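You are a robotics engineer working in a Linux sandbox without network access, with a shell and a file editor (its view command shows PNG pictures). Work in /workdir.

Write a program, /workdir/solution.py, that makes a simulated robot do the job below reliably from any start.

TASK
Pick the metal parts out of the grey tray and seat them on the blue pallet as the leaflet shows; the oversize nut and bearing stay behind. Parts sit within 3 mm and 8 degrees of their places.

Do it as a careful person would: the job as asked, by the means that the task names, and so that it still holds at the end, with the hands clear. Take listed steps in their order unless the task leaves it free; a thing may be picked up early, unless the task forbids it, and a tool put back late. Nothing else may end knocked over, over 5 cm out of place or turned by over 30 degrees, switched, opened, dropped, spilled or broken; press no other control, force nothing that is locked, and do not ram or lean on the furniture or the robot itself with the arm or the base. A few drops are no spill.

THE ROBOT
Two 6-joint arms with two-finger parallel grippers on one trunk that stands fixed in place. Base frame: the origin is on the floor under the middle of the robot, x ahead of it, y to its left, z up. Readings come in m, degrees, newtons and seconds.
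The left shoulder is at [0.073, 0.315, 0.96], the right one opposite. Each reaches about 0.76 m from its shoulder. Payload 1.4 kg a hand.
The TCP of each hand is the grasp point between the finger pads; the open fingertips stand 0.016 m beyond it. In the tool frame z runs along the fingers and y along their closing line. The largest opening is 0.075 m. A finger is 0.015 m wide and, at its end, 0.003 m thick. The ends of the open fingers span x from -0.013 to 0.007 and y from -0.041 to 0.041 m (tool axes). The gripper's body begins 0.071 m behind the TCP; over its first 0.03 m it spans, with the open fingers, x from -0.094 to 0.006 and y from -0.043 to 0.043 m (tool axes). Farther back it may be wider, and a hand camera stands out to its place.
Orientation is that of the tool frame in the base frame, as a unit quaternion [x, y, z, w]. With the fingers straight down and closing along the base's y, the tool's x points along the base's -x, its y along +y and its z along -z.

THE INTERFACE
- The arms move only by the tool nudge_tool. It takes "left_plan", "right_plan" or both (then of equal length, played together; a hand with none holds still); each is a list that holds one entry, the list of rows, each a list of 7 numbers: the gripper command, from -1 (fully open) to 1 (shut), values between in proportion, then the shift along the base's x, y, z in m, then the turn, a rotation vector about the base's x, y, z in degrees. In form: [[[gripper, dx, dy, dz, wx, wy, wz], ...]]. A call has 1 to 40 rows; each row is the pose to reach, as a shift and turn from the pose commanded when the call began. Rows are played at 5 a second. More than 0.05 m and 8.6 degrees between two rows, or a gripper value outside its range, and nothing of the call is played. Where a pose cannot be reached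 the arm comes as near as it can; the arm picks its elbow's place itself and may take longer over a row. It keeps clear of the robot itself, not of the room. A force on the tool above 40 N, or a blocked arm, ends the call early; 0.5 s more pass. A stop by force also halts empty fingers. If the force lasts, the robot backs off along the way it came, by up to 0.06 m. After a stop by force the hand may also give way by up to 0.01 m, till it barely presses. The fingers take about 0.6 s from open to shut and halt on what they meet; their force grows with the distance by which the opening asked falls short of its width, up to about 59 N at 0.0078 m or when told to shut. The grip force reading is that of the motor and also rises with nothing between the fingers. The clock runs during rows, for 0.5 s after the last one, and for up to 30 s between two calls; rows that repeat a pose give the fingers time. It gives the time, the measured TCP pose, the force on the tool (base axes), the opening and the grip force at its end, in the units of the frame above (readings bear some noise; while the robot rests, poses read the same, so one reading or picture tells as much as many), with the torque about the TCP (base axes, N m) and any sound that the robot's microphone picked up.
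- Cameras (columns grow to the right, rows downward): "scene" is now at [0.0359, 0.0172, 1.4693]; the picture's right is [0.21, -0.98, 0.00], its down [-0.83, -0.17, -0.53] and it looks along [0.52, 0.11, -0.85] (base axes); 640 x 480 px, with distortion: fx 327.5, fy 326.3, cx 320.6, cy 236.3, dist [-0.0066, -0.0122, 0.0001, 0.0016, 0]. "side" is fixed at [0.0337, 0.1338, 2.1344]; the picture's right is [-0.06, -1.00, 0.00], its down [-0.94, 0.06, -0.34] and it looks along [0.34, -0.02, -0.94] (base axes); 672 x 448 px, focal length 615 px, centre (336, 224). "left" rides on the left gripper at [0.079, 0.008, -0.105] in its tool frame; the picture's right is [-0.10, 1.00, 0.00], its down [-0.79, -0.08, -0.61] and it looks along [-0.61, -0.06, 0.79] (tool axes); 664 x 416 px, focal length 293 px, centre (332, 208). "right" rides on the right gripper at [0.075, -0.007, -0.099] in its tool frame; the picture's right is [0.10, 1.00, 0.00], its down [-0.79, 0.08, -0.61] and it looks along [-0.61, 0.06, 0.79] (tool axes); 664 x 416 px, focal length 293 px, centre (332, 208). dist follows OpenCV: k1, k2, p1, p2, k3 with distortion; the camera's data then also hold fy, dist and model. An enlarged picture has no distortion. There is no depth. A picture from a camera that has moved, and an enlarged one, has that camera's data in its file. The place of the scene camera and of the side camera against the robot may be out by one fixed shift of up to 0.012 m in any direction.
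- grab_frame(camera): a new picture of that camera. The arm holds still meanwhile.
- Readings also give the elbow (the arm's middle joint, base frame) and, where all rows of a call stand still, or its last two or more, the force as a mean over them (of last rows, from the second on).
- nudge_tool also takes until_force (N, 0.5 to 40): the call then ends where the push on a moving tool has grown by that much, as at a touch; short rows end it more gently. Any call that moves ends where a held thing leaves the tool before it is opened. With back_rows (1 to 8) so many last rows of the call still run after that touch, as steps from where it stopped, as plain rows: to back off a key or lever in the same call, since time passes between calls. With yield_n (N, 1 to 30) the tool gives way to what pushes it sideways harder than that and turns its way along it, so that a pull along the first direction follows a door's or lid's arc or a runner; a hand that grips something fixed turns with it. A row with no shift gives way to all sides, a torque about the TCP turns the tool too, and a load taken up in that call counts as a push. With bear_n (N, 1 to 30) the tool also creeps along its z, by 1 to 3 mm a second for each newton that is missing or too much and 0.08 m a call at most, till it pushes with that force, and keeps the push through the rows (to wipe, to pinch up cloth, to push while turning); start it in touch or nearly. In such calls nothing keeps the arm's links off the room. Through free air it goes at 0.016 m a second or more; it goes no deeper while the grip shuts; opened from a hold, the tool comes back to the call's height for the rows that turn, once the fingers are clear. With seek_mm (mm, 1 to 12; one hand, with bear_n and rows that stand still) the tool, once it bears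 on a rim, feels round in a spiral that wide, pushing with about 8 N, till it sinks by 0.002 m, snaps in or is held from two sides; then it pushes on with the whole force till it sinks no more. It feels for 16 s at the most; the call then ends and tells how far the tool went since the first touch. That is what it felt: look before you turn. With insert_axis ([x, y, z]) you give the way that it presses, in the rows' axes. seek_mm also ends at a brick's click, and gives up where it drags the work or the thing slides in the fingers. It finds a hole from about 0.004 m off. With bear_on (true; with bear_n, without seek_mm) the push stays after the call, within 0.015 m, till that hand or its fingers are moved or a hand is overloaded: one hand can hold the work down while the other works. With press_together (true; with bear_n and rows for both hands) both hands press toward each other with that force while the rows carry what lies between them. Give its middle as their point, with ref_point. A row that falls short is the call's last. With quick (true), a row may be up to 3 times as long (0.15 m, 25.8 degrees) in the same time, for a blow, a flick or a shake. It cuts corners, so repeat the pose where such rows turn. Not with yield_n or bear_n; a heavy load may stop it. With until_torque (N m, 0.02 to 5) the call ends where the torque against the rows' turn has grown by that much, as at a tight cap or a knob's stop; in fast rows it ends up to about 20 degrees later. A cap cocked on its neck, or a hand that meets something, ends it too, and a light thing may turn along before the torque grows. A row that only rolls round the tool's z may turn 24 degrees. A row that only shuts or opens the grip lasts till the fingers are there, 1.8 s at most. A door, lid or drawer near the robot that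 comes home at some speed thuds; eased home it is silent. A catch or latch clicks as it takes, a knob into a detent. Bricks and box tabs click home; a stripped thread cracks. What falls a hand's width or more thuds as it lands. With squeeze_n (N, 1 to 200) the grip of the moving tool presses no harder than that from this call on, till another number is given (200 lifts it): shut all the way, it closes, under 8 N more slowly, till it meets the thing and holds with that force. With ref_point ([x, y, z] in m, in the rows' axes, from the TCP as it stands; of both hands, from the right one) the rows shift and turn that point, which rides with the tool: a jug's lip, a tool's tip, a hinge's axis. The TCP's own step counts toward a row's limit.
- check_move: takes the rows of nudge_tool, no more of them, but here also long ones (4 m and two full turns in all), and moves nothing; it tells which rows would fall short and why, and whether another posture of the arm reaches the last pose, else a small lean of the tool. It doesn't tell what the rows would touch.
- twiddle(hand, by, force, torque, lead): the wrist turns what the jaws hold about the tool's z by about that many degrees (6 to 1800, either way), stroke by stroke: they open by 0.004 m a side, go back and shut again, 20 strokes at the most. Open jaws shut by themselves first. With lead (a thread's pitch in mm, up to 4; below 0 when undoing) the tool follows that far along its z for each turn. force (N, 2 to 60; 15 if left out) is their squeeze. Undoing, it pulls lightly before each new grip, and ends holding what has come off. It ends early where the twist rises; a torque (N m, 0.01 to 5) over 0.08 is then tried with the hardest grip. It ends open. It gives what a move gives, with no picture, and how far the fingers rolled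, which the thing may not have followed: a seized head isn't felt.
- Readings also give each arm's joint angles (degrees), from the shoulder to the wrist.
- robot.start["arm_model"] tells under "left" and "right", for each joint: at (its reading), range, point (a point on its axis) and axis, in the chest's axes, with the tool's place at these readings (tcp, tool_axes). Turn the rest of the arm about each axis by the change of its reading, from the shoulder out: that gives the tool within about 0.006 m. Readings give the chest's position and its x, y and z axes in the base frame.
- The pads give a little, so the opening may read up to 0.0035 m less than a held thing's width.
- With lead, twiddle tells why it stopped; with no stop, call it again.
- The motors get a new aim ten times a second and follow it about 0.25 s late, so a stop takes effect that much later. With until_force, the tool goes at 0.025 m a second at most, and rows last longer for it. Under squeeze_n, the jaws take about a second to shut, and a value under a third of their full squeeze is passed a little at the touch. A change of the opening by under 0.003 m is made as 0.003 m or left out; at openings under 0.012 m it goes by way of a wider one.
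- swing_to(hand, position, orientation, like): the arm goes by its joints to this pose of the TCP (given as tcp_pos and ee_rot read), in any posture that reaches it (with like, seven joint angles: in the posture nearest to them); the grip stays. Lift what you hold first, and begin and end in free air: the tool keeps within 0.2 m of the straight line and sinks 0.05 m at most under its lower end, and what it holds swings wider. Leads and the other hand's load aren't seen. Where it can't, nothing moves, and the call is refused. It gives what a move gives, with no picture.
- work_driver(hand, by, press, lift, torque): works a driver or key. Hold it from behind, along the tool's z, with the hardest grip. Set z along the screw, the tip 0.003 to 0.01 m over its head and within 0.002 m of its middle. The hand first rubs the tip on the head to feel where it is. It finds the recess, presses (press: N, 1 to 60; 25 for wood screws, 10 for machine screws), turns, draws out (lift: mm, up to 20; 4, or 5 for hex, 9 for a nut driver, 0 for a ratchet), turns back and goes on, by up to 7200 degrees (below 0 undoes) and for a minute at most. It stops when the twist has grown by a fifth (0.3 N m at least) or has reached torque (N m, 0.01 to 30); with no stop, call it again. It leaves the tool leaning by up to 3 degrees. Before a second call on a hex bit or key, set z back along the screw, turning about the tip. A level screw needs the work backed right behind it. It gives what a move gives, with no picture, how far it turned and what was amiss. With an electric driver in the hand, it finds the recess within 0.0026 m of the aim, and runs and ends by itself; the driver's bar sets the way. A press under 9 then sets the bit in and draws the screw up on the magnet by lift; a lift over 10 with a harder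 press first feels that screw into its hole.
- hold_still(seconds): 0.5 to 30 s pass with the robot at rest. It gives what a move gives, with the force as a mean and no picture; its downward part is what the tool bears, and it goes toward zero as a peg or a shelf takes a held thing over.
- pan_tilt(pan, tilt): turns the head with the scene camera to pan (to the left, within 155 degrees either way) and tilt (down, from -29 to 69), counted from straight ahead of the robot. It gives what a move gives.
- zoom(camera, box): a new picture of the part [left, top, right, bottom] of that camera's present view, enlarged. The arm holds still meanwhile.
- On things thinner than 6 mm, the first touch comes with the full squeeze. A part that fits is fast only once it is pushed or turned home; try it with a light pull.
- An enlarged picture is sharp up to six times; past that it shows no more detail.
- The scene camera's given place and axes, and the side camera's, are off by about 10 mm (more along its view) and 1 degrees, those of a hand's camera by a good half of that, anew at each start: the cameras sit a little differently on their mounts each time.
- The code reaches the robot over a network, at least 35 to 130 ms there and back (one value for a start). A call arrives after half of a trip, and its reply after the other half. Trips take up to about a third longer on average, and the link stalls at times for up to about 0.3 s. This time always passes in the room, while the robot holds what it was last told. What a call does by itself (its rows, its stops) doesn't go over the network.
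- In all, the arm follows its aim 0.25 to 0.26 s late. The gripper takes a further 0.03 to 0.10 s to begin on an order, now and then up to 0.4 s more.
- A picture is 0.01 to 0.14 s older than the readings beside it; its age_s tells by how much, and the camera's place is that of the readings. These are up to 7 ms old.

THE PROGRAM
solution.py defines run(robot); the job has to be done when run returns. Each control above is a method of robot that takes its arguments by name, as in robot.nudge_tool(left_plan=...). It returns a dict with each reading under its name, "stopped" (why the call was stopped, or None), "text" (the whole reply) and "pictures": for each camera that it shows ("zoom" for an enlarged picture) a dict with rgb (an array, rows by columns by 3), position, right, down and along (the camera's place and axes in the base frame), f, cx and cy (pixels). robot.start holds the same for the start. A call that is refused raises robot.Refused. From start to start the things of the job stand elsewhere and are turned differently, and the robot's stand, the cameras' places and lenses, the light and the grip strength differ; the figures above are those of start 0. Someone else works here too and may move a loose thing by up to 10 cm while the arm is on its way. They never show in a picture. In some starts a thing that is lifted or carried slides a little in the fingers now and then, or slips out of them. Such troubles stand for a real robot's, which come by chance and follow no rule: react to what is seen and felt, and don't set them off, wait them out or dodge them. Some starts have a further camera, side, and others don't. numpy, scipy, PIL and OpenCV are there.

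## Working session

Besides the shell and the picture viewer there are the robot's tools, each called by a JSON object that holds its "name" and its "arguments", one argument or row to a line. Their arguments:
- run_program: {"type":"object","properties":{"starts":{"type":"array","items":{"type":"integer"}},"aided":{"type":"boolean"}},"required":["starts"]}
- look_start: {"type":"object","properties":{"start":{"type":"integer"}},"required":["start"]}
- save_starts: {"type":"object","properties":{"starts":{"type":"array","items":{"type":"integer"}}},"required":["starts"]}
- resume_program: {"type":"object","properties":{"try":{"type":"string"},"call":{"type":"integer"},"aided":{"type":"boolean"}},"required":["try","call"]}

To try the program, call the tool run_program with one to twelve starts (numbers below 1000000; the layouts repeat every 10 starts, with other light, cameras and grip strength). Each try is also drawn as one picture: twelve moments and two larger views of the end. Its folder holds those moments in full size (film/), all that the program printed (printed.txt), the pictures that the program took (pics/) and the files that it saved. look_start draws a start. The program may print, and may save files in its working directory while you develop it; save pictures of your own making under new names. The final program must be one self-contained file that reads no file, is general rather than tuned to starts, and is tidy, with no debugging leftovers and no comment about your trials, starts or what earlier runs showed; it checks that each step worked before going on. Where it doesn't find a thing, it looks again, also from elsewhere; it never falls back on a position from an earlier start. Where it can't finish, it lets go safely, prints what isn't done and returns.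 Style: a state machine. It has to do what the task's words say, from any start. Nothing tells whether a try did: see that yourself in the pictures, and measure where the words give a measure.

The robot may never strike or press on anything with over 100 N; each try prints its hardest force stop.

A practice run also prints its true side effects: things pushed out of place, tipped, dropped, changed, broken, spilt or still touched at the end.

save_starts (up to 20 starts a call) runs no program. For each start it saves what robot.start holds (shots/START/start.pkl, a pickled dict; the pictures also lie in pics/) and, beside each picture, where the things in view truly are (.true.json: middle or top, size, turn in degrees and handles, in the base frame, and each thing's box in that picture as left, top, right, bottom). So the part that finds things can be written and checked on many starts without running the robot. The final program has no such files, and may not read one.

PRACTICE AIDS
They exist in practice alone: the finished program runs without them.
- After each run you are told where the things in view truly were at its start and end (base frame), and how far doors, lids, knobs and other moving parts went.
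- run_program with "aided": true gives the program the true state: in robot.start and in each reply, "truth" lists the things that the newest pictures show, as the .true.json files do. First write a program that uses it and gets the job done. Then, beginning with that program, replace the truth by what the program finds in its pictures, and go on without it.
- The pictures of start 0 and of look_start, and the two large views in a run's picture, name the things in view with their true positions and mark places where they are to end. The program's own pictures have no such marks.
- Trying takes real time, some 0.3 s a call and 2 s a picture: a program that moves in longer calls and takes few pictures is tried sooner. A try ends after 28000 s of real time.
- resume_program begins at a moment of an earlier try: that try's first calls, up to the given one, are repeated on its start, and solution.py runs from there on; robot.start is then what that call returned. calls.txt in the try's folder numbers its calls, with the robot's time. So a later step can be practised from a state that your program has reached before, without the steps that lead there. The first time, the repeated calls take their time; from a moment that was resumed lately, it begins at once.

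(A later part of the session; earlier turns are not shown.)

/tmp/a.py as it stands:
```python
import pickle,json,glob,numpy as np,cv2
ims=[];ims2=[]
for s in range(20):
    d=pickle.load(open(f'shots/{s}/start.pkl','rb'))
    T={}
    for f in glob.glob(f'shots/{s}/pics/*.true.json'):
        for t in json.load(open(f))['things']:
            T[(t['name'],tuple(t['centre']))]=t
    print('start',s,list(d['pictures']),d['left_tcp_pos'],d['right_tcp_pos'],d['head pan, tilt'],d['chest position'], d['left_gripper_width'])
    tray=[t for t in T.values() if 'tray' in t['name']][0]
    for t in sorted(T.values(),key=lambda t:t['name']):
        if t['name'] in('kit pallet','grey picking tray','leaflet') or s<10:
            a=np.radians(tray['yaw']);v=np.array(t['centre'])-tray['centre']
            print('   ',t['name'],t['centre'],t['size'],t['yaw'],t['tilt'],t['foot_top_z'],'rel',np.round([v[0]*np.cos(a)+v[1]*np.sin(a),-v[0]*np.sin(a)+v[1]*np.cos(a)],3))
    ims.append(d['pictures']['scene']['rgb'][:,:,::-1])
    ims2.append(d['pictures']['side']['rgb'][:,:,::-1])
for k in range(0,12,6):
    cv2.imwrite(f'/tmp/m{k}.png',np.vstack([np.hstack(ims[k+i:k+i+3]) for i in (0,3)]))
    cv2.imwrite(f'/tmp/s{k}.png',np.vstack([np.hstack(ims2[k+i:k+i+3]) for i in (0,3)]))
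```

```bash
cd /workdir; sed -i "s/tray=\[t for t in T.values() if 'tray' in t\['name'\]\]\[0\]/tray=([t for t in T.values() if 'tray' in t['name']]+[{'yaw':0,'centre':[0,0,0]}])[0]/" /tmp/a.py; python3 /tmp/a.py | tail -n +17
```

```text
start 1 ['scene', 'right', 'left', 'side'] [0.2701, 0.4534, 0.9638] [0.3949, -0.3003, 0.9674] [-10.8, 60.1] [-0.0001, 0.0001, 0.96] 0.075
    ball bearing [0.338, 0.163, 0.811] [0.047, 0.047, 0.014] -83.0 0 [0.804, 0.818] rel [0.338 0.163]
    bronze bush [0.479, 0.243, 0.817] [0.03, 0.03, 0.025] -83.0 0 [0.804, 0.829] rel [0.479 0.243]
    bronze bush [0.425, 0.071, 0.817] [0.03, 0.03, 0.025] -83.0 0 [0.804, 0.829] rel [0.425 0.071]
    cap screw [0.406, 0.221, 0.812] [0.018, 0.018, 0.057] 14.0 86 [0.8, 0.825] rel [0.406 0.221]
    cap screw [0.429, -0.003, 0.812] [0.018, 0.018, 0.057] -7.0 86 [0.8, 0.825] rel [ 0.429 -0.003]
    kit pallet [0.451, -0.28, 0.761] [0.26, 0.172, 0.043] -18.0 0 [0.74, 0.783] rel [ 0.451 -0.28 ]
    leaflet [0.743, -0.211, 0.873] [0.42, 0.193, 0.265] -83.0 0 [0.74, 1.005] rel [ 0.743 -0.211]
    oversize bearing [0.493, 0.05, 0.811] [0.055, 0.055, 0.013] -83.0 0 [0.804, 0.817] rel [0.493 0.05 ]
    oversize nut [0.345, 0.039, 0.813] [0.037, 0.032, 0.018] -63.0 0 [0.804, 0.822] rel [0.345 0.039]
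    parallel key [0.481, 0.173, 0.81] [0.056, 0.02, 0.012] -21.0 0 [0.804, 0.816] rel [0.481 0.173]
    parallel key [0.363, -0.025, 0.81] [0.056, 0.02, 0.012] 21.0 0 [0.804, 0.816] rel [ 0.363 -0.025]
    shaft collar [0.509, -0.015, 0.811] [0.032, 0.032, 0.014] 117.0 0 [0.804, 0.818] rel [ 0.509 -0.015]
    shaft collar [0.352, 0.099, 0.811] [0.032, 0.032, 0.014] -8.0 0 [0.804, 0.818] rel [0.352 0.099]
    steel nut [0.499, 0.115, 0.811] [0.028, 0.024, 0.013] -69.0 0 [0.804, 0.817] rel [0.499 0.115]
    steel nut [0.324, 0.226, 0.811] [0.028, 0.024, 0.013] -42.0 0 [0.804, 0.817] rel [0.324 0.226]
    toothed pulley [0.411, 0.142, 0.817] [0.038, 0.038, 0.026] -83.0 0 [0.804, 0.83] rel [0.411 0.142]
start 2 ['scene', 'right', 'left', 'side'] [0.34, 0.1979, 0.965] [0.3144, -0.1059, 0.9655] [-1.4, 56.2] [0.0001, -0.0001, 0.9602] 0.075
    ball bearing [0.417, 0.212, 0.811] [0.047, 0.047, 0.014] -89.0 0 [0.804, 0.818] rel [-0.067  0.066]
    bronze bush [0.566, 0.275, 0.817] [0.03, 0.03, 0.025] -89.0 0 [0.804, 0.829] rel [0.083 0.127]
    bronze bush [0.494, 0.111, 0.817] [0.03, 0.03, 0.025] -89.0 0 [0.804, 0.829] rel [ 0.008 -0.036]
    cap screw [0.491, 0.262, 0.812] [0.018, 0.018, 0.057] 9.0 86 [0.8, 0.825] rel [0.008 0.115]
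    cap screw [0.489, 0.036, 0.812] [0.018, 0.018, 0.057] -14.0 86 [0.8, 0.825] rel [ 0.002 -0.111]
    grey picking tray [0.485, 0.147, 0.799] [0.298, 0.398, 0.118] 1.0 0 [0.74, 0.857] rel [0. 0.]
    kit pallet [0.468, -0.264, 0.761] [0.26, 0.172, 0.043] 64.0 0 [0.74, 0.783] rel [-0.024 -0.411]
    oversize bearing [0.558, 0.081, 0.811] [0.055, 0.055, 0.013] -89.0 0 [0.804, 0.817] rel [ 0.072 -0.067]
    oversize nut [0.41, 0.088, 0.813] [0.037, 0.032, 0.018] -69.0 0 [0.804, 0.822] rel [-0.076 -0.058]
    parallel key [0.561, 0.205, 0.81] [0.056, 0.02, 0.012] -27.0 0 [0.804, 0.816] rel [0.077 0.057]
    parallel key [0.421, 0.022, 0.81] [0.056, 0.02, 0.012] 15.0 0 [0.804, 0.816] rel [-0.066 -0.124]
    shaft collar [0.567, 0.015, 0.811] [0.032, 0.032, 0.014] 111.0 0 [0.804, 0.818] rel [ 0.08  -0.133]
    shaft collar [0.423, 0.146, 0.811] [0.032, 0.032, 0.014] -14.0 0 [0.804, 0.818] rel [-0.062  0.   ]
    steel nut [0.571, 0.146, 0.811] [0.028, 0.024, 0.013] -75.0 0 [0.804, 0.817] rel [ 0.086 -0.003]
    steel nut [0.41, 0.276, 0.811] [0.028, 0.024, 0.013] -48.0 0 [0.804, 0.817] rel [-0.073  0.13 ]
    toothed pulley [0.487, 0.183, 0.817] [0.038, 0.038, 0.026] -89.0 0 [0.804, 0.83] rel [0.003 0.036]
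start 3 ['scene', 'right', 'left', 'side'] [0.2923, 0.4158, 0.9636] [0.3177, -0.2336, 1.026] [-13.9, 61.2] [-0.0001, 0.0, 0.9601] 0.075
    ball bearing [0.4, 0.111, 0.811] [0.047, 0.047, 0.014] -90.0 0 [0.804, 0.818] rel [-0.068  0.065]
    bronze bush [0.549, 0.174, 0.817] [0.03, 0.03, 0.025] -90.0 0 [0.804, 0.829] rel [0.081 0.128]
    bronze bush [0.477, 0.01, 0.817] [0.03, 0.03, 0.025] -90.0 0 [0.804, 0.829] rel [ 0.009 -0.036]
    cap screw [0.474, 0.161, 0.812] [0.018, 0.018, 0.057] 9.0 86 [0.8, 0.825] rel [0.006 0.115]
    cap screw [0.472, -0.065, 0.812] [0.018, 0.018, 0.057] -14.0 86 [0.8, 0.825] rel [ 0.004 -0.111]
    grey picking tray [0.468, 0.046, 0.799] [0.298, 0.398, 0.118] 0.0 0 [0.74, 0.857] rel [0. 0.]
    kit pallet [0.433, -0.393, 0.761] [0.26, 0.172, 0.043] 93.0 0 [0.74, 0.783] rel [-0.035 -0.439]
    oversize bearing [0.541, -0.02, 0.811] [0.055, 0.055, 0.013] -90.0 0 [0.804, 0.817] rel [ 0.073 -0.066]
    oversize nut [0.393, -0.013, 0.813] [0.037, 0.032, 0.018] -70.0 0 [0.804, 0.822] rel [-0.075 -0.059]
    parallel key [0.544, 0.104, 0.81] [0.056, 0.02, 0.012] -28.0 0 [0.804, 0.816] rel [0.076 0.058]
    parallel key [0.403, -0.079, 0.81] [0.056, 0.02, 0.012] 14.0 0 [0.804, 0.816] rel [-0.065 -0.125]
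    shaft collar [0.549, -0.086, 0.811] [0.032, 0.032, 0.014] 110.0 0 [0.804, 0.818] rel [ 0.081 -0.132]
    shaft collar [0.406, 0.045, 0.811] [0.032, 0.032, 0.014] -15.0 0 [0.804, 0.818] rel [-0.062 -0.001]
    steel nut [0.554, 0.044, 0.811] [0.028, 0.024, 0.013] -76.0 0 [0.804, 0.817] rel [ 0.086 -0.002]
    steel nut [0.393, 0.175, 0.811] [0.028, 0.024, 0.013] -49.0 0 [0.804, 0.817] rel [-0.075  0.129]
    toothed pulley [0.47, 0.082, 0.817] [0.038, 0.038, 0.026] -90.0 0 [0.804, 0.83] rel [0.002 0.036]
start 4 ['scene', 'right', 'left', 'side'] [0.2572, 0.4693, 0.99] [0.2491, -0.1034, 1.0046] [-11.8, 52.5] [0.0001, -0.0, 0.9601] 0.075
    ball bearing [0.455, 0.239, 0.811] [0.047, 0.047, 0.014] -94.0 0 [0.804, 0.818] rel [-0.068  0.066]
    bronze bush [0.609, 0.29, 0.817] [0.03, 0.03, 0.025] -94.0 0 [0.804, 0.829] rel [0.082 0.128]
    bronze bush [0.523, 0.132, 0.817] [0.03, 0.03, 0.025] -94.0 0 [0.804, 0.829] rel [ 0.007 -0.036]
    cap screw [0.533, 0.283, 0.812] [0.018, 0.018, 0.057] 4.0 86 [0.8, 0.825] rel [0.007 0.116]
    cap screw [0.513, 0.058, 0.812] [0.018, 0.018, 0.057] -18.0 86 [0.8, 0.825] rel [ 0.003 -0.11 ]
    grey picking tray [0.518, 0.168, 0.799] [0.298, 0.398, 0.118] -4.0 0 [0.74, 0.857] rel [0. 0.]
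    kit pallet [0.517, -0.282, 0.761] [0.26, 0.172, 0.043] 170.0 0 [0.74, 0.783] rel [ 0.03  -0.449]
    oversize bearing [0.585, 0.097, 0.811] [0.055, 0.055, 0.013] -94.0 0 [0.804, 0.817] rel [ 0.072 -0.066]
    oversize nut [0.438, 0.116, 0.813] [0.037, 0.032, 0.018] -74.0 0 [0.804, 0.822] rel [-0.076 -0.057]
    parallel key [0.598, 0.221, 0.81] [0.056, 0.02, 0.012] -32.0 0 [0.804, 0.816] rel [0.076 0.058]
    parallel key [0.443, 0.049, 0.81] [0.056, 0.02, 0.012] 10.0 0 [0.804, 0.816] rel [-0.067 -0.124]
    shaft collar [0.588, 0.031, 0.811] [0.032, 0.032, 0.014] 106.0 0 [0.804, 0.818] rel [ 0.079 -0.132]
    shaft collar [0.456, 0.173, 0.811] [0.032, 0.032, 0.014] -19.0 0 [0.804, 0.818] rel [-0.062  0.001]
    steel nut [0.603, 0.16, 0.811] [0.028, 0.024, 0.013] -80.0 0 [0.804, 0.817] rel [ 0.085 -0.002]
    steel nut [0.453, 0.303, 0.811] [0.028, 0.024, 0.013] -53.0 0 [0.804, 0.817] rel [-0.074  0.13 ]
    toothed pulley [0.522, 0.204, 0.817] [0.038, 0.038, 0.026] -94.0 0 [0.804, 0.83] rel [0.001 0.036]
start 5 ['scene', 'right', 'left', 'side'] [0.3463, 0.1888, 0.9657] [0.3058, -0.3001, 0.965] [-1.2, 61.5] [-0.0, 0.0001, 0.9602] 0.075
    ball bearing [0.3, 0.294, 0.811] [0.047, 0.047, 0.014] -89.0 0 [0.804, 0.818] rel [-0.068  0.066]
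    bronze bush [0.448, 0.359, 0.817] [0.03, 0.03, 0.025] -89.0 0 [0.804, 0.829] rel [0.081 0.129]
    bronze bush [0.378, 0.193, 0.817] [0.03, 0.03, 0.025] -89.0 0 [0.804, 0.829] rel [ 0.008 -0.036]
    cap screw [0.374, 0.344, 0.812] [0.018, 0.018, 0.057] 10.0 86 [0.8, 0.825] rel [0.007 0.115]
    cap screw [0.375, 0.118, 0.812] [0.018, 0.018, 0.057] -13.0 86 [0.8, 0.825] rel [ 0.004 -0.111]
    grey picking tray [0.369, 0.229, 0.799] [0.298, 0.398, 0.118] 1.0 0 [0.74, 0.857] rel [0. 0.]
    kit pallet [0.419, -0.241, 0.761] [0.26, 0.172, 0.043] -160.0 0 [0.74, 0.783] rel [ 0.042 -0.471]
    oversize bearing [0.443, 0.165, 0.811] [0.055, 0.055, 0.013] -89.0 0 [0.804, 0.817] rel [ 0.073 -0.065]
    oversize nut [0.295, 0.169, 0.813] [0.037, 0.032, 0.018] -69.0 0 [0.804, 0.822] rel [-0.075 -0.059]
    parallel key [0.444, 0.289, 0.81] [0.056, 0.02, 0.012] -27.0 0 [0.804, 0.816] rel [0.076 0.059]
    parallel key [0.306, 0.104, 0.81] [0.056, 0.02, 0.012] 15.0 0 [0.804, 0.816] rel [-0.065 -0.124]
    shaft collar [0.452, 0.099, 0.811] [0.032, 0.032, 0.014] 111.0 0 [0.804, 0.818] rel [ 0.081 -0.131]
    shaft collar [0.307, 0.228, 0.811] [0.032, 0.032, 0.014] -14.0 0 [0.804, 0.818] rel [-0.062  0.   ]
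    steel nut [0.455, 0.229, 0.811] [0.028, 0.024, 0.013] -75.0 0 [0.804, 0.817] rel [ 0.086 -0.002]
    steel nut [0.292, 0.357, 0.811] [0.028, 0.024, 0.013] -48.0 0 [0.804, 0.817] rel [-0.075  0.129]
    toothed pulley [0.37, 0.265, 0.817] [0.038, 0.038, 0.026] -89.0 0 [0.804, 0.83] rel [0.002 0.036]
start 6 ['scene', 'right', 'left', 'side'] [0.3649, 0.2788, 0.9645] [0.2693, -0.0522, 1.0087] [-3.2, 54.3] [-0.0001, 0.0, 0.9598] 0.075
    ball bearing [0.411, 0.289, 0.811] [0.047, 0.047, 0.014] -83.0 0 [0.804, 0.818] rel [-0.067  0.067]
    bronze bush [0.552, 0.368, 0.817] [0.03, 0.03, 0.025] -83.0 0 [0.804, 0.829] rel [0.082 0.128]
    bronze bush [0.498, 0.197, 0.817] [0.03, 0.03, 0.025] -83.0 0 [0.804, 0.829] rel [ 0.008 -0.035]
    cap screw [0.479, 0.346, 0.812] [0.018, 0.018, 0.057] 15.0 86 [0.8, 0.825] rel [0.007 0.115]
    cap screw [0.502, 0.122, 0.812] [0.018, 0.018, 0.057] -8.0 86 [0.8, 0.825] rel [ 0.003 -0.11 ]
    grey picking tray [0.486, 0.231, 0.799] [0.298, 0.398, 0.118] 7.0 0 [0.74, 0.857] rel [0. 0.]
    kit pallet [0.506, -0.187, 0.761] [0.26, 0.172, 0.043] -23.0 0 [0.74, 0.783] rel [-0.031 -0.417]
    oversize bearing [0.566, 0.174, 0.811] [0.055, 0.055, 0.013] -83.0 0 [0.804, 0.817] rel [ 0.072 -0.066]
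    oversize nut [0.418, 0.165, 0.813] [0.037, 0.032, 0.018] -63.0 0 [0.804, 0.822] rel [-0.076 -0.057]
    parallel key [0.555, 0.298, 0.81] [0.056, 0.02, 0.012] -21.0 0 [0.804, 0.816] rel [0.077 0.058]
    parallel key [0.435, 0.1, 0.81] [0.056, 0.02, 0.012] 21.0 0 [0.804, 0.816] rel [-0.067 -0.124]
    shaft collar [0.581, 0.11, 0.811] [0.032, 0.032, 0.014] 117.0 0 [0.804, 0.818] rel [ 0.08  -0.132]
    shaft collar [0.425, 0.224, 0.811] [0.032, 0.032, 0.014] -8.0 0 [0.804, 0.818] rel [-0.061  0.   ]
    steel nut [0.572, 0.24, 0.811] [0.028, 0.024, 0.013] -69.0 0 [0.804, 0.817] rel [ 0.086 -0.002]
    steel nut [0.397, 0.352, 0.811] [0.028, 0.024, 0.013] -42.0 0 [0.804, 0.817] rel [-0.074  0.131]
    toothed pulley [0.484, 0.267, 0.817] [0.038, 0.038, 0.026] -83.0 0 [0.804, 0.83] rel [0.002 0.036]
start 7 ['scene', 'right', 'left', 'side'] [0.2865, 0.4279, 0.9629] [0.2804, -0.1796, 1.0195] [-16.5, 63.3] [0.0001, -0.0001, 0.9601] 0.075
    ball bearing [0.393, 0.119, 0.811] [0.047, 0.047, 0.014] -92.0 0 [0.804, 0.818] rel [-0.068  0.066]
    bronze bush [0.546, 0.176, 0.817] [0.03, 0.03, 0.025] -92.0 0 [0.804, 0.829] rel [0.083 0.128]
    bronze bush [0.466, 0.015, 0.817] [0.03, 0.03, 0.025] -92.0 0 [0.804, 0.829] rel [ 0.008 -0.036]
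    cap screw [0.47, 0.166, 0.812] [0.018, 0.018, 0.057] 6.0 86 [0.8, 0.825] rel [0.007 0.115]
    cap screw [0.458, -0.06, 0.812] [0.018, 0.018, 0.057] -16.0 86 [0.8, 0.825] rel [ 0.003 -0.111]
    grey picking tray [0.459, 0.051, 0.799] [0.298, 0.398, 0.118] -2.0 0 [0.74, 0.857] rel [0. 0.]
    kit pallet [0.433, -0.335, 0.761] [0.26, 0.172, 0.043] -11.0 0 [0.74, 0.783] rel [-0.013 -0.387]
    oversize bearing [0.529, -0.017, 0.811] [0.055, 0.055, 0.013] -92.0 0 [0.804, 0.817] rel [ 0.072 -0.066]
    oversize nut [0.381, -0.004, 0.813] [0.037, 0.032, 0.018] -72.0 0 [0.804, 0.822] rel [-0.076 -0.058]
    parallel key [0.537, 0.106, 0.81] [0.056, 0.02, 0.012] -30.0 0 [0.804, 0.816] rel [0.076 0.058]
    parallel key [0.389, -0.071, 0.81] [0.056, 0.02, 0.012] 12.0 0 [0.804, 0.816] rel [-0.066 -0.124]
    shaft collar [0.535, -0.084, 0.811] [0.032, 0.032, 0.014] 108.0 0 [0.804, 0.818] rel [ 0.081 -0.132]
    shaft collar [0.397, 0.053, 0.811] [0.032, 0.032, 0.014] -17.0 0 [0.804, 0.818] rel [-0.062 -0.   ]
    steel nut [0.545, 0.046, 0.811] [0.028, 0.024, 0.013] -78.0 0 [0.804, 0.817] rel [ 0.086 -0.002]
    steel nut [0.39, 0.183, 0.811] [0.028, 0.024, 0.013] -51.0 0 [0.804, 0.817] rel [-0.074  0.13 ]
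    toothed pulley [0.462, 0.087, 0.817] [0.038, 0.038, 0.026] -92.0 0 [0.804, 0.83] rel [0.002 0.036]
start 8 ['scene', 'right', 'left', 'side'] [0.2487, 0.4787, 0.9956] [0.3164, -0.101, 0.966] [-11.8, 56.0] [-0.0, -0.0, 0.96] 0.0752
    ball bearing [0.374, 0.26, 0.811] [0.047, 0.047, 0.014] -89.0 0 [0.804, 0.818] rel [-0.068  0.066]
    bronze bush [0.523, 0.324, 0.817] [0.03, 0.03, 0.025] -89.0 0 [0.804, 0.829] rel [0.082 0.128]
    bronze bush [0.451, 0.159, 0.817] [0.03, 0.03, 0.025] -89.0 0 [0.804, 0.829] rel [ 0.007 -0.036]
    cap screw [0.448, 0.31, 0.812] [0.018, 0.018, 0.057] 9.0 86 [0.8, 0.825] rel [0.007 0.115]
    cap screw [0.447, 0.084, 0.812] [0.018, 0.018, 0.057] -14.0 86 [0.8, 0.825] rel [ 0.002 -0.111]
    grey picking tray [0.443, 0.195, 0.799] [0.298, 0.398, 0.118] 1.0 0 [0.74, 0.857] rel [0. 0.]
    kit pallet [0.459, -0.278, 0.761] [0.26, 0.172, 0.043] 152.0 0 [0.74, 0.783] rel [ 0.008 -0.473]
    oversize bearing [0.515, 0.13, 0.811] [0.055, 0.055, 0.013] -89.0 0 [0.804, 0.817] rel [ 0.071 -0.066]
    oversize nut [0.367, 0.136, 0.813] [0.037, 0.032, 0.018] -69.0 0 [0.804, 0.822] rel [-0.077 -0.058]
    parallel key [0.518, 0.254, 0.81] [0.056, 0.02, 0.012] -27.0 0 [0.804, 0.816] rel [0.076 0.058]
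    parallel key [0.378, 0.071, 0.81] [0.056, 0.02, 0.012] 15.0 0 [0.804, 0.816] rel [-0.067 -0.123]
    shaft collar [0.524, 0.064, 0.811] [0.032, 0.032, 0.014] 111.0 0 [0.804, 0.818] rel [ 0.079 -0.132]
    shaft collar [0.381, 0.195, 0.811] [0.032, 0.032, 0.014] -14.0 0 [0.804, 0.818] rel [-0.062  0.001]
    steel nut [0.529, 0.194, 0.811] [0.028, 0.024, 0.013] -75.0 0 [0.804, 0.817] rel [ 0.086 -0.003]
    steel nut [0.367, 0.324, 0.811] [0.028, 0.024, 0.013] -48.0 0 [0.804, 0.817] rel [-0.074  0.13 ]
    toothed pulley [0.444, 0.231, 0.817] [0.038, 0.038, 0.026] -89.0 0 [0.804, 0.83] rel [0.002 0.036]
start 9 ['scene', 'right', 'left', 'side'] [0.2764, 0.4433, 1.0009] [0.2882, -0.1679, 1.0049] [-14.4, 53.3] [0.0001, 0.0001, 0.9601] 0.075
    ball bearing [0.353, 0.172, 0.811] [0.047, 0.047, 0.014] -92.0 0 [0.804, 0.818] rel [-0.067  0.067]
    bronze bush [0.505, 0.228, 0.817] [0.03, 0.03, 0.025] -92.0 0 [0.804, 0.829] rel [0.083 0.128]
    bronze bush [0.425, 0.067, 0.817] [0.03, 0.03, 0.025] -92.0 0 [0.804, 0.829] rel [ 0.008 -0.036]
    cap screw [0.43, 0.218, 0.812] [0.018, 0.018, 0.057] 6.0 86 [0.8, 0.825] rel [0.008 0.115]
    cap screw [0.417, -0.008, 0.812] [0.018, 0.018, 0.057] -17.0 86 [0.8, 0.825] rel [ 0.003 -0.111]
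    grey picking tray [0.418, 0.103, 0.799] [0.298, 0.398, 0.118] -2.0 0 [0.74, 0.857] rel [0. 0.]
    kit pallet [0.432, -0.32, 0.761] [0.26, 0.172, 0.043] 145.0 0 [0.74, 0.783] rel [ 0.029 -0.422]
    oversize bearing [0.488, 0.034, 0.811] [0.055, 0.055, 0.013] -92.0 0 [0.804, 0.817] rel [ 0.072 -0.067]
    oversize nut [0.34, 0.048, 0.813] [0.037, 0.032, 0.018] -72.0 0 [0.804, 0.822] rel [-0.076 -0.058]
    parallel key [0.497, 0.158, 0.81] [0.056, 0.02, 0.012] -30.0 0 [0.804, 0.816] rel [0.077 0.058]
    parallel key [0.348, -0.018, 0.81] [0.056, 0.02, 0.012] 12.0 0 [0.804, 0.816] rel [-0.066 -0.123]
    shaft collar [0.493, -0.032, 0.811] [0.032, 0.032, 0.014] 108.0 0 [0.804, 0.818] rel [ 0.08  -0.132]
    shaft collar [0.357, 0.106, 0.811] [0.032, 0.032, 0.014] -17.0 0 [0.804, 0.818] rel [-0.061  0.001]
    steel nut [0.504, 0.098, 0.811] [0.028, 0.024, 0.013] -78.0 0 [0.804, 0.817] rel [ 0.086 -0.002]
    steel nut [0.35, 0.236, 0.811] [0.028, 0.024, 0.013] -51.0 0 [0.804, 0.817] rel [-0.073  0.131]
    toothed pulley [0.422, 0.139, 0.817] [0.038, 0.038, 0.026] -92.0 0 [0.804, 0.83] rel [0.003 0.036]
start 10 ['scene', 'right', 'left', 'side'] [0.2072, 0.5168, 1.0303] [0.2707, -0.0286, 0.9661] [13.7, 57.5] [-0.0002, 0.0002, 0.9601] 0.075
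    kit pallet [0.513, -0.117, 0.761] [0.26, 0.172, 0.043] -43.0 0 [0.74, 0.783] rel [ 0.513 -0.117]
start 11 ['scene', 'right', 'left', 'side'] [0.27, 0.452, 1.002] [0.3005, -0.3006, 1.0031] [-16.7, 54.0] [0.0001, -0.0, 0.96] 0.0752
    grey picking tray [0.414, 0.103, 0.799] [0.298, 0.398, 0.118] 8.0 0 [0.74, 0.857] rel [0. 0.]
    kit pallet [0.451, -0.28, 0.761] [0.26, 0.172, 0.043] -18.0 0 [0.74, 0.783] rel [-0.017 -0.384]
start 12 ['scene', 'right', 'left', 'side'] [0.2592, 0.4669, 0.9643] [0.315, -0.1043, 0.9658] [-2.0, 59.3] [-0.0, -0.0, 0.9601] 0.0751
    grey picking tray [0.485, 0.147, 0.799] [0.298, 0.398, 0.118] 1.0 0 [0.74, 0.857] rel [0. 0.]
    kit pallet [0.468, -0.264, 0.761] [0.26, 0.172, 0.043] 64.0 0 [0.74, 0.783] rel [-0.024 -0.411]
start 13 ['scene', 'right', 'left', 'side'] [0.2939, 0.4164, 1.0034] [0.2782, -0.1845, 1.0128] [-9.1, 59.3] [0.0001, -0.0001, 0.96] 0.0749
    grey picking tray [0.468, 0.046, 0.799] [0.298, 0.398, 0.118] 0.0 0 [0.74, 0.857] rel [0. 0.]
    kit pallet [0.433, -0.393, 0.761] [0.26, 0.172, 0.043] 93.0 0 [0.74, 0.783] rel [-0.035 -0.439]
start 14 ['scene', 'right', 'left', 'side'] [0.2563, 0.4681, 0.9633] [0.253, -0.0927, 1.0084] [-6.6, 55.9] [-0.0, 0.0001, 0.96] 0.075
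    grey picking tray [0.518, 0.168, 0.799] [0.298, 0.398, 0.118] -4.0 0 [0.74, 0.857] rel [0. 0.]
    kit pallet [0.517, -0.282, 0.761] [0.26, 0.172, 0.043] 170.0 0 [0.74, 0.783] rel [ 0.03  -0.449]
start 15 ['scene', 'right', 'left', 'side'] [0.3289, 0.2165, 0.9654] [0.3057, -0.2997, 0.965] [6.9, 64.3] [-0.0001, 0.0001, 0.9601] 0.075
    grey picking tray [0.369, 0.229, 0.799] [0.298, 0.398, 0.118] 1.0 0 [0.74, 0.857] rel [0. 0.]
    kit pallet [0.419, -0.241, 0.761] [0.26, 0.172, 0.043] -160.0 0 [0.74, 0.783] rel [ 0.042 -0.471]
start 16 ['scene', 'right', 'left', 'side'] [0.2299, 0.4987, 0.9623] [0.2696, -0.0363, 1.0009] [6.0, 60.3] [0.0001, 0.0002, 0.9599] 0.075
    grey picking tray [0.486, 0.231, 0.799] [0.298, 0.398, 0.118] 7.0 0 [0.74, 0.857] rel [0. 0.]
    kit pallet [0.506, -0.187, 0.761] [0.26, 0.172, 0.043] -23.0 0 [0.74, 0.783] rel [-0.031 -0.417]
start 17 ['scene', 'right', 'left', 'side'] [0.2847, 0.4253, 0.9613] [0.3504, -0.1795, 0.9654] [-10.7, 52.1] [-0.0001, -0.0002, 0.9599] 0.075
    grey picking tray [0.459, 0.051, 0.799] [0.298, 0.398, 0.118] -2.0 0 [0.74, 0.857] rel [0. 0.]
    kit pallet [0.433, -0.335, 0.761] [0.26, 0.172, 0.043] -11.0 0 [0.74, 0.783] rel [-0.013 -0.387]
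start 18 ['scene', 'right', 'left', 'side'] [0.3323, 0.2185, 0.9654] [0.3073, -0.1209, 0.9957] [-3.2, 59.6] [-0.0001, -0.0, 0.96] 0.075
    grey picking tray [0.443, 0.195, 0.799] [0.298, 0.398, 0.118] 1.0 0 [0.74, 0.857] rel [0. 0.]
    kit pallet [0.459, -0.278, 0.761] [0.26, 0.172, 0.043] 152.0 0 [0.74, 0.783] rel [ 0.008 -0.473]
start 19 ['scene', 'right', 'left', 'side'] [0.2771, 0.445, 0.9632] [0.3055, -0.1321, 0.9654] [-21.3, 63.7] [0.0003, -0.0001, 0.9599] 0.075
    grey picking tray [0.418, 0.103, 0.799] [0.298, 0.398, 0.118] -2.0 0 [0.74, 0.857] rel [0. 0.]
    kit pallet [0.432, -0.32, 0.761] [0.26, 0.172, 0.043] 145.0 0 [0.74, 0.783] rel [ 0.029 -0.422]
```

View /tmp/m0.png

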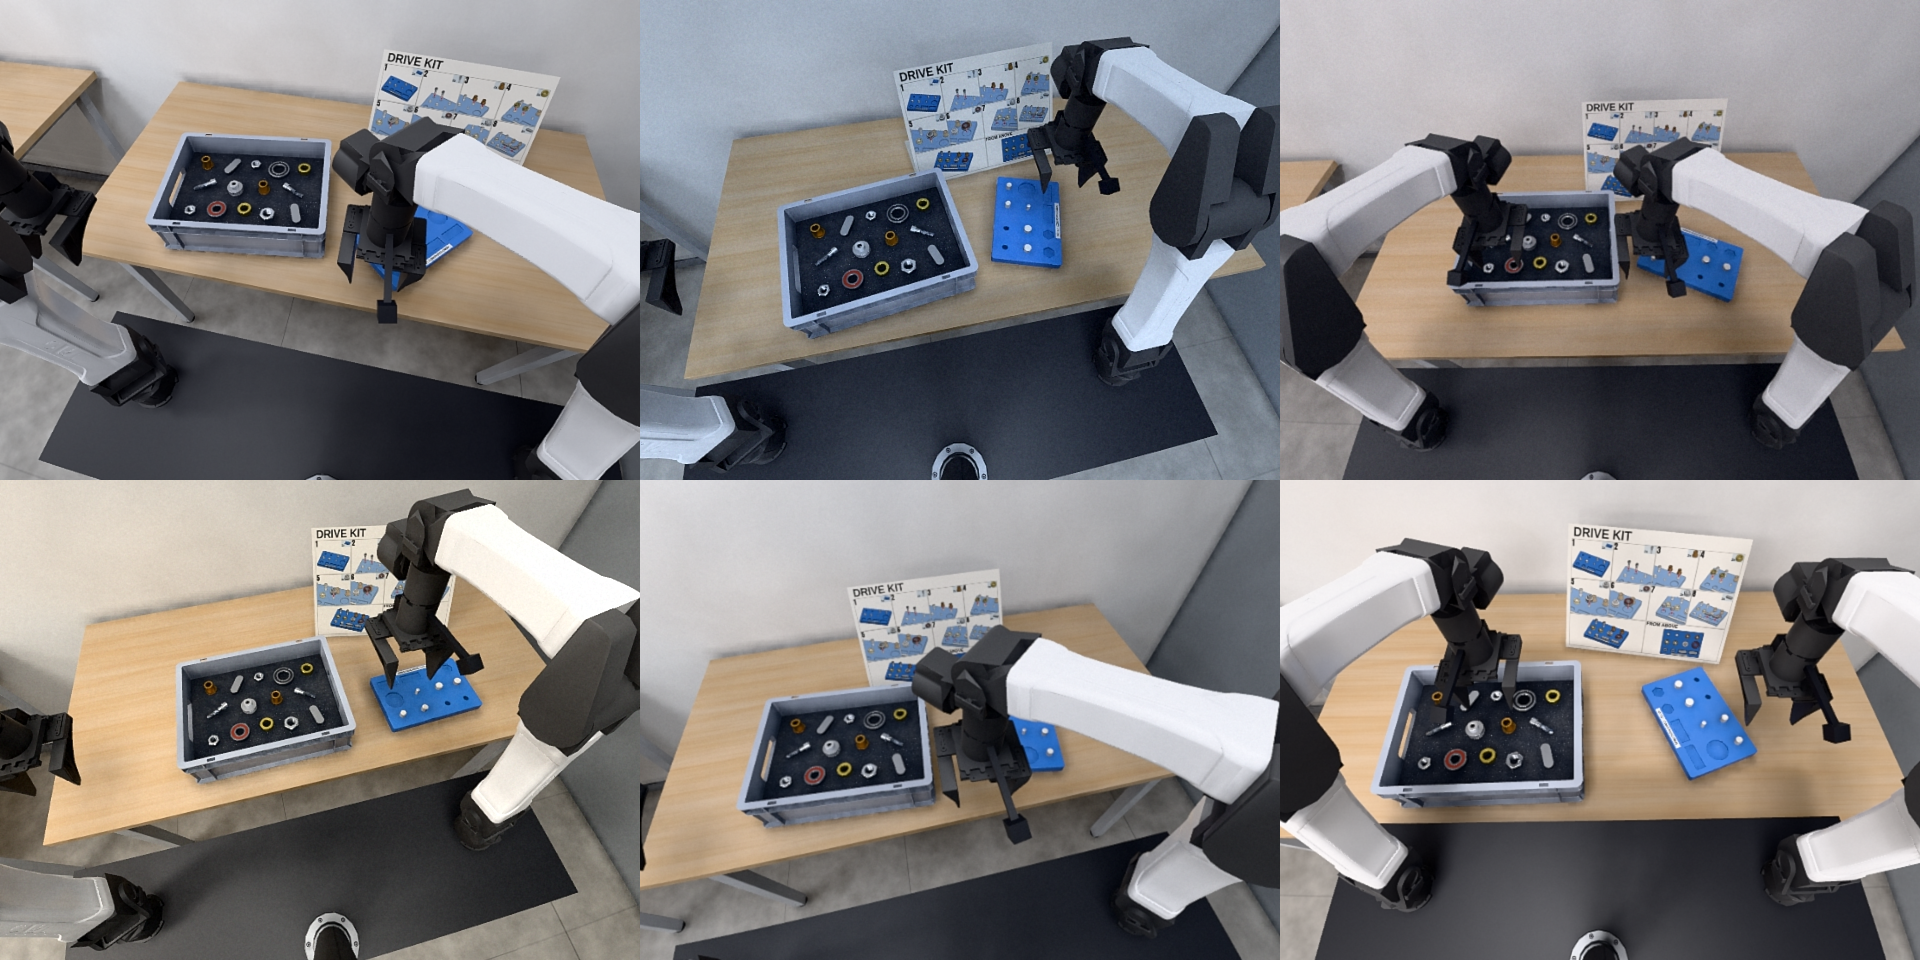

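View /tmp/m6.png

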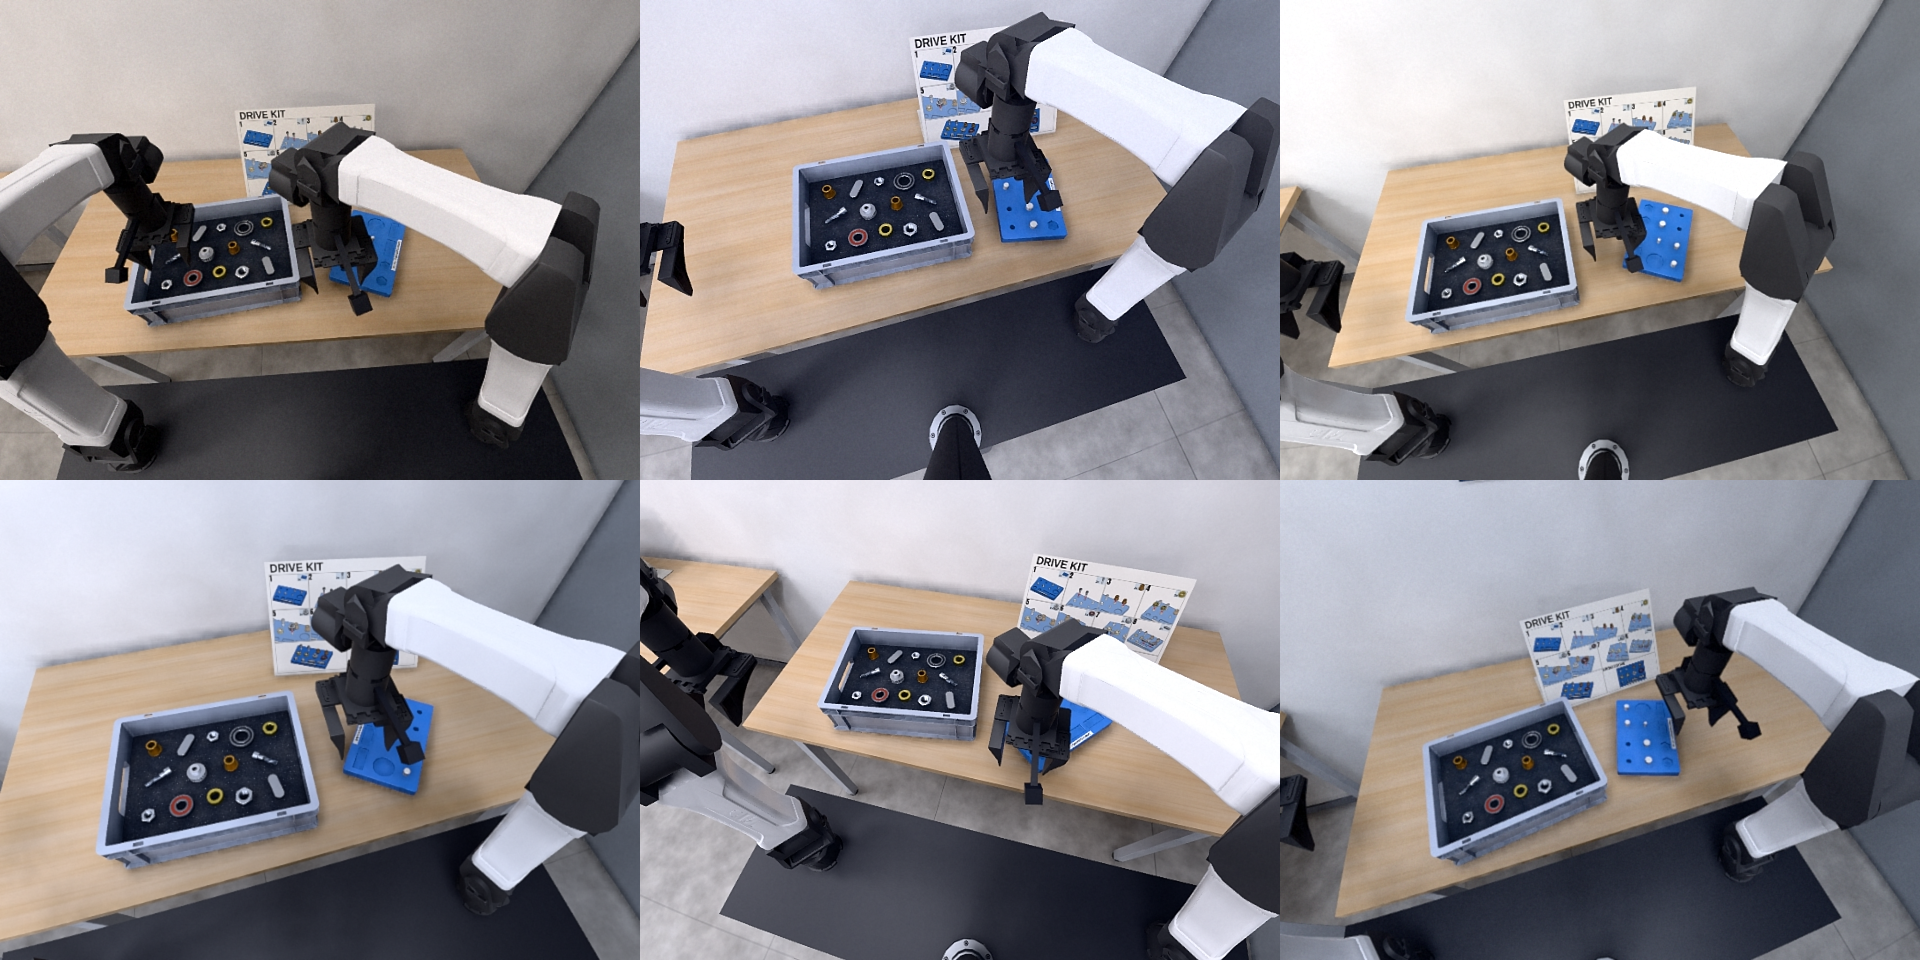

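```bash
cd /workdir; cat > solution.py <<'E'
import numpy as np
def run(robot):
    s=robot.start
    def rows(d,n): return [[[-1,*(np.array(d)*(i+1)/n),0,0,0] for i in range(n)]]
    l=np.array([0.2,0.55,1.0])-s['left_tcp_pos']; r=np.array([0.2,-0.55,1.0])-s['right_tcp_pos']
    a=robot.nudge_tool(left_plan=rows(l,15),right_plan=rows(r,15))
    print(a['text'], a.keys(), a['pictures'].keys())
    a=robot.pan_tilt(pan=-12,tilt=50)
    print(a['text'], a['pictures'].keys())
    a=robot.grab_frame(camera='scene')
    p=a['pictures']['scene']
    print(a['text'], a.get('truth'))
    def proj(X):
        v=np.array(X)-p['position']; return np.array([v@p['right'],v@p['down']])/(v@p['along'])*p['f']+[p['cx'],p['cy']]
    T={t['name']:t for t in a['truth']} if isinstance(a['truth'],list) else {t['name']:t for t in a['truth']['things']}
    for name in ('leaflet','kit pallet','grey picking tray'):
        if name not in T: continue
        b=T[name]['box']
        z=robot.zoom(camera='scene',box=b)
        print(z['text'],{k:(v if k!='rgb' else v.shape) for k,v in z['pictures']['zoom'].items()})
        w,h=(b[2]-b[0])/2,(b[3]-b[1])/2
        for i in range(2):
            for j in range(2):
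                z=robot.zoom(camera='scene',box=[b[0]+i*w-4,b[1]+j*h-4,b[0]+(i+1)*w+4,b[1]+(j+1)*h+4])
E
```

```text
(no output)
```

{"name": "run_program", "arguments": {
  "starts": [1],
  "aided": true
}}

```text
start 1: the program crashed; ended at 5 s after 3 calls; force stops 0; side effects: none; picture: runs/003_start1/film.png
truly, at the start (base frame, m): kit pallet middle [0.451, -0.28, 0.761], turned -18.0 degrees; cap screw middle [0.406, 0.221, 0.812], turned 14.0 degrees; cap screw middle [0.429, -0.003, 0.812], turned -7.0 degrees; bronze bush middle [0.479, 0.243, 0.817], turned -83.0 degrees; bronze bush middle [0.425, 0.071, 0.817], turned -83.0 degrees; shaft collar middle [0.509, -0.015, 0.811], turned 117.0 degrees; shaft collar middle [0.352, 0.099, 0.811], turned -8.0 degrees; toothed pulley middle [0.411, 0.142, 0.817], turned -83.0 degrees; ball bearing middle [0.338, 0.163, 0.811], turned -83.0 degrees; steel nut middle [0.499, 0.115, 0.811], turned -69.0 degrees; steel nut middle [0.324, 0.226, 0.811], turned -42.0 degrees; parallel key middle [0.481, 0.173, 0.81], turned -21.0 degrees; parallel key middle [0.363, -0.025, 0.81], turned 21.0 degrees; oversize nut middle [0.345, 0.039, 0.813], turned -63.0 degrees; leaflet middle [0.743, -0.211, 0.873], turned -83.0 degrees; oversize bearing middle [0.493, 0.05, 0.811], turned -83.0 degrees
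truly, at the end (base frame, m): kit pallet middle [0.451, -0.28, 0.761], turned -18.0 degrees; cap screw middle [0.406, 0.221, 0.812], turned 14.0 degrees; cap screw middle [0.429, -0.003, 0.812], turned -7.0 degrees; bronze bush middle [0.479, 0.243, 0.817], turned -83.0 degrees; bronze bush middle [0.425, 0.071, 0.817], turned -83.0 degrees; shaft collar middle [0.509, -0.015, 0.811], turned 117.0 degrees; shaft collar middle [0.352, 0.099, 0.811], turned -8.0 degrees; toothed pulley middle [0.411, 0.142, 0.817], turned -83.0 degrees; ball bearing middle [0.338, 0.163, 0.811], turned -83.0 degrees; steel nut middle [0.499, 0.115, 0.811], turned -69.0 degrees; steel nut middle [0.324, 0.226, 0.811], turned -42.0 degrees; parallel key middle [0.481, 0.173, 0.81], turned -21.0 degrees; parallel key middle [0.363, -0.025, 0.81], turned 21.0 degrees
r_width: 0.075
right_grasp_force: 0.1
right_joint angles: [-53.1, 7.7, 0.0, 91.9, 80.0, 90.9, -53.6]
right_elbow: [0.0929, -0.3438, 1.2221]
chest position: [-0.0001, 0.0001, 0.96]
chest axes: [[1.0, 0.0, 0.0], [0.0, 1.0, 0.0], [0.0, 0.0, 1.0]]
head pan, tilt: [-12.1, 50.1] dict_keys([])
taken [{'name': 'kit pallet', 'centre': [0.451, -0.28, 0.761], 'size': [0.26, 0.172, 0.043], 'yaw': -18.0, 'tilt': 0, 'foot_top_z': [0.74, 0.783]}, {'name': 'cap screw', 'centre': [0.406, 0.221, 0.812], 'size': [0.018, 0.018, 0.057], 'yaw': 14.0, 'tilt': 86, 'foot_top_z': [0.8, 0.825]}, {'name': 'cap screw', 'centre': [0.429, -0.003, 0.812], 'size': [0.018, 0.018, 0.057], 'yaw': -7.0, 'tilt': 86, 'foot_top_z': [0.8, 0.825]}, {'name': 'bronze bush', 'centre': [0.479, 0.243, 0.817], 'size': [0.03, 0.03, 0.025], 'yaw': -83.0, 'tilt': 0, 'foot_top_z': [0.804, 0.829]}, {'name': 'bronze bush', 'centre': [0.425, 0.071, 0.817], 'size': [0.03, 0.03, 0.025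], 'yaw': -83.0, 'tilt': 0, 'foot_top_z': [0.804, 0.829]}, {'name': 'shaft collar', 'centre': [0.509, -0.015, 0.811], 'size': [0.032, 0.032, 0.014], 'yaw': 117.0, 'tilt': 0, 'foot_top_z': [0.804, 0.818]}, {'name': 'shaft collar', 'centre': [0.352, 0.099, 0.811], 'size': [0.032, 0.032, 0.014], 'yaw': -8.0, 'tilt': 0, 'foot_top_z': [0.804, 0.818]}, {'name': 'toothed pulley', 'centre': [0.411, 0.142, 0.817], 'size': [0.038, 0.038, 0.026], 'yaw': -83.0, 'tilt': 0, 'foot_top_z': [0.804, 0.83]}, {'name': 'ball bearing', 'centre': [0.338, 0.163, 0.811], 'size': [0.047, 0.047, 0.014], 'yaw': -83.0, 'tilt': 0, 'foot_top_z': [0.804, 0.818]}, {'name': 'steel nut', 'centre': [0.499, 0.115, 0.811], 'size': [0.028, 0.024, 0.013], 'yaw': -69.0, 'tilt': 0, 'foot_top_z': [0.804, 0.817]}, {'name': 'steel nut', 'centre': [0.324, 0.226, 0.811], 'size': [0.028, 0.024, 0.013], 'yaw': -42.0, 'tilt': 0, 'foot_top_z': [0.804, 0.817]}, {'name': 'parallel key', 'centre': [0.481, 0.173, 0.81], 'size': [0.056, 0.02, 0.012], 'yaw': -21.0, 'tilt': 0, 'foot_top_z': [0.804, 0.816]}, {'name': 'parallel key', 'centre': [0.363, -0.025, 0.81], 'size': [0.056, 0.02, 0.012], 'yaw': 21.0, 'tilt': 0, 'foot_top_z': [0.804, 0.816]}]
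Traceback (most recent call last):
  File "solution.py", line 18, in run
    b=T[name]['box']
      ~~~~~~~^^^^^^^
KeyError: 'box'
```

```bash
cd /workdir; cat > solution.py <<'E'
import numpy as np
def run(robot):
    s=robot.start
    def rows(d,n): return [[[-1,*(np.array(d)*(i+1)/n),0,0,0] for i in range(n)]]
    l=np.array([0.2,0.55,1.0])-s['left_tcp_pos']; r=np.array([0.2,-0.55,1.0])-s['right_tcp_pos']
    a=robot.nudge_tool(left_plan=rows(l,15),right_plan=rows(r,15))
    print(a['text'], a.keys(), a['pictures'].keys())
    a=robot.pan_tilt(pan=-12,tilt=50)
    a=robot.grab_frame(camera='scene')
    print(a.keys())
    p=a['pictures']['scene']
    def proj(X):
        v=np.array(X)-p['position']; return np.array([v@p['right'],v@p['down']])/(v@p['along'])*p['f']+[p['cx'],p['cy']]
    T={t['name']:t for t in s['truth']}
    for name,hw,hh in (('leaflet',90,65),('kit pallet',55,55),('toothed pulley',85,60)):
        c=proj(T[name]['centre'])
        b=[c[0]-hw,c[1]-hh,c[0]+hw,c[1]+hh]
        z=robot.zoom(camera='scene',box=b)
        print(z['text'],z.keys(),{k:(v if k!='rgb' else v.shape) for k,v in z['pictures']['zoom'].items()})
        w,h=(b[2]-b[0])/2,(b[3]-b[1])/2
        for i in range(2):
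            for j in range(2):
                z=robot.zoom(camera='scene',box=[b[0]+i*w-4,b[1]+j*h-4,b[0]+(i+1)*w+4,b[1]+(j+1)*h+4])
        print(z['text'],z.keys(),{k:(v if k!='rgb' else v.shape) for k,v in z['pictures']['zoom'].items()})
E
```

```text
(no output)
```

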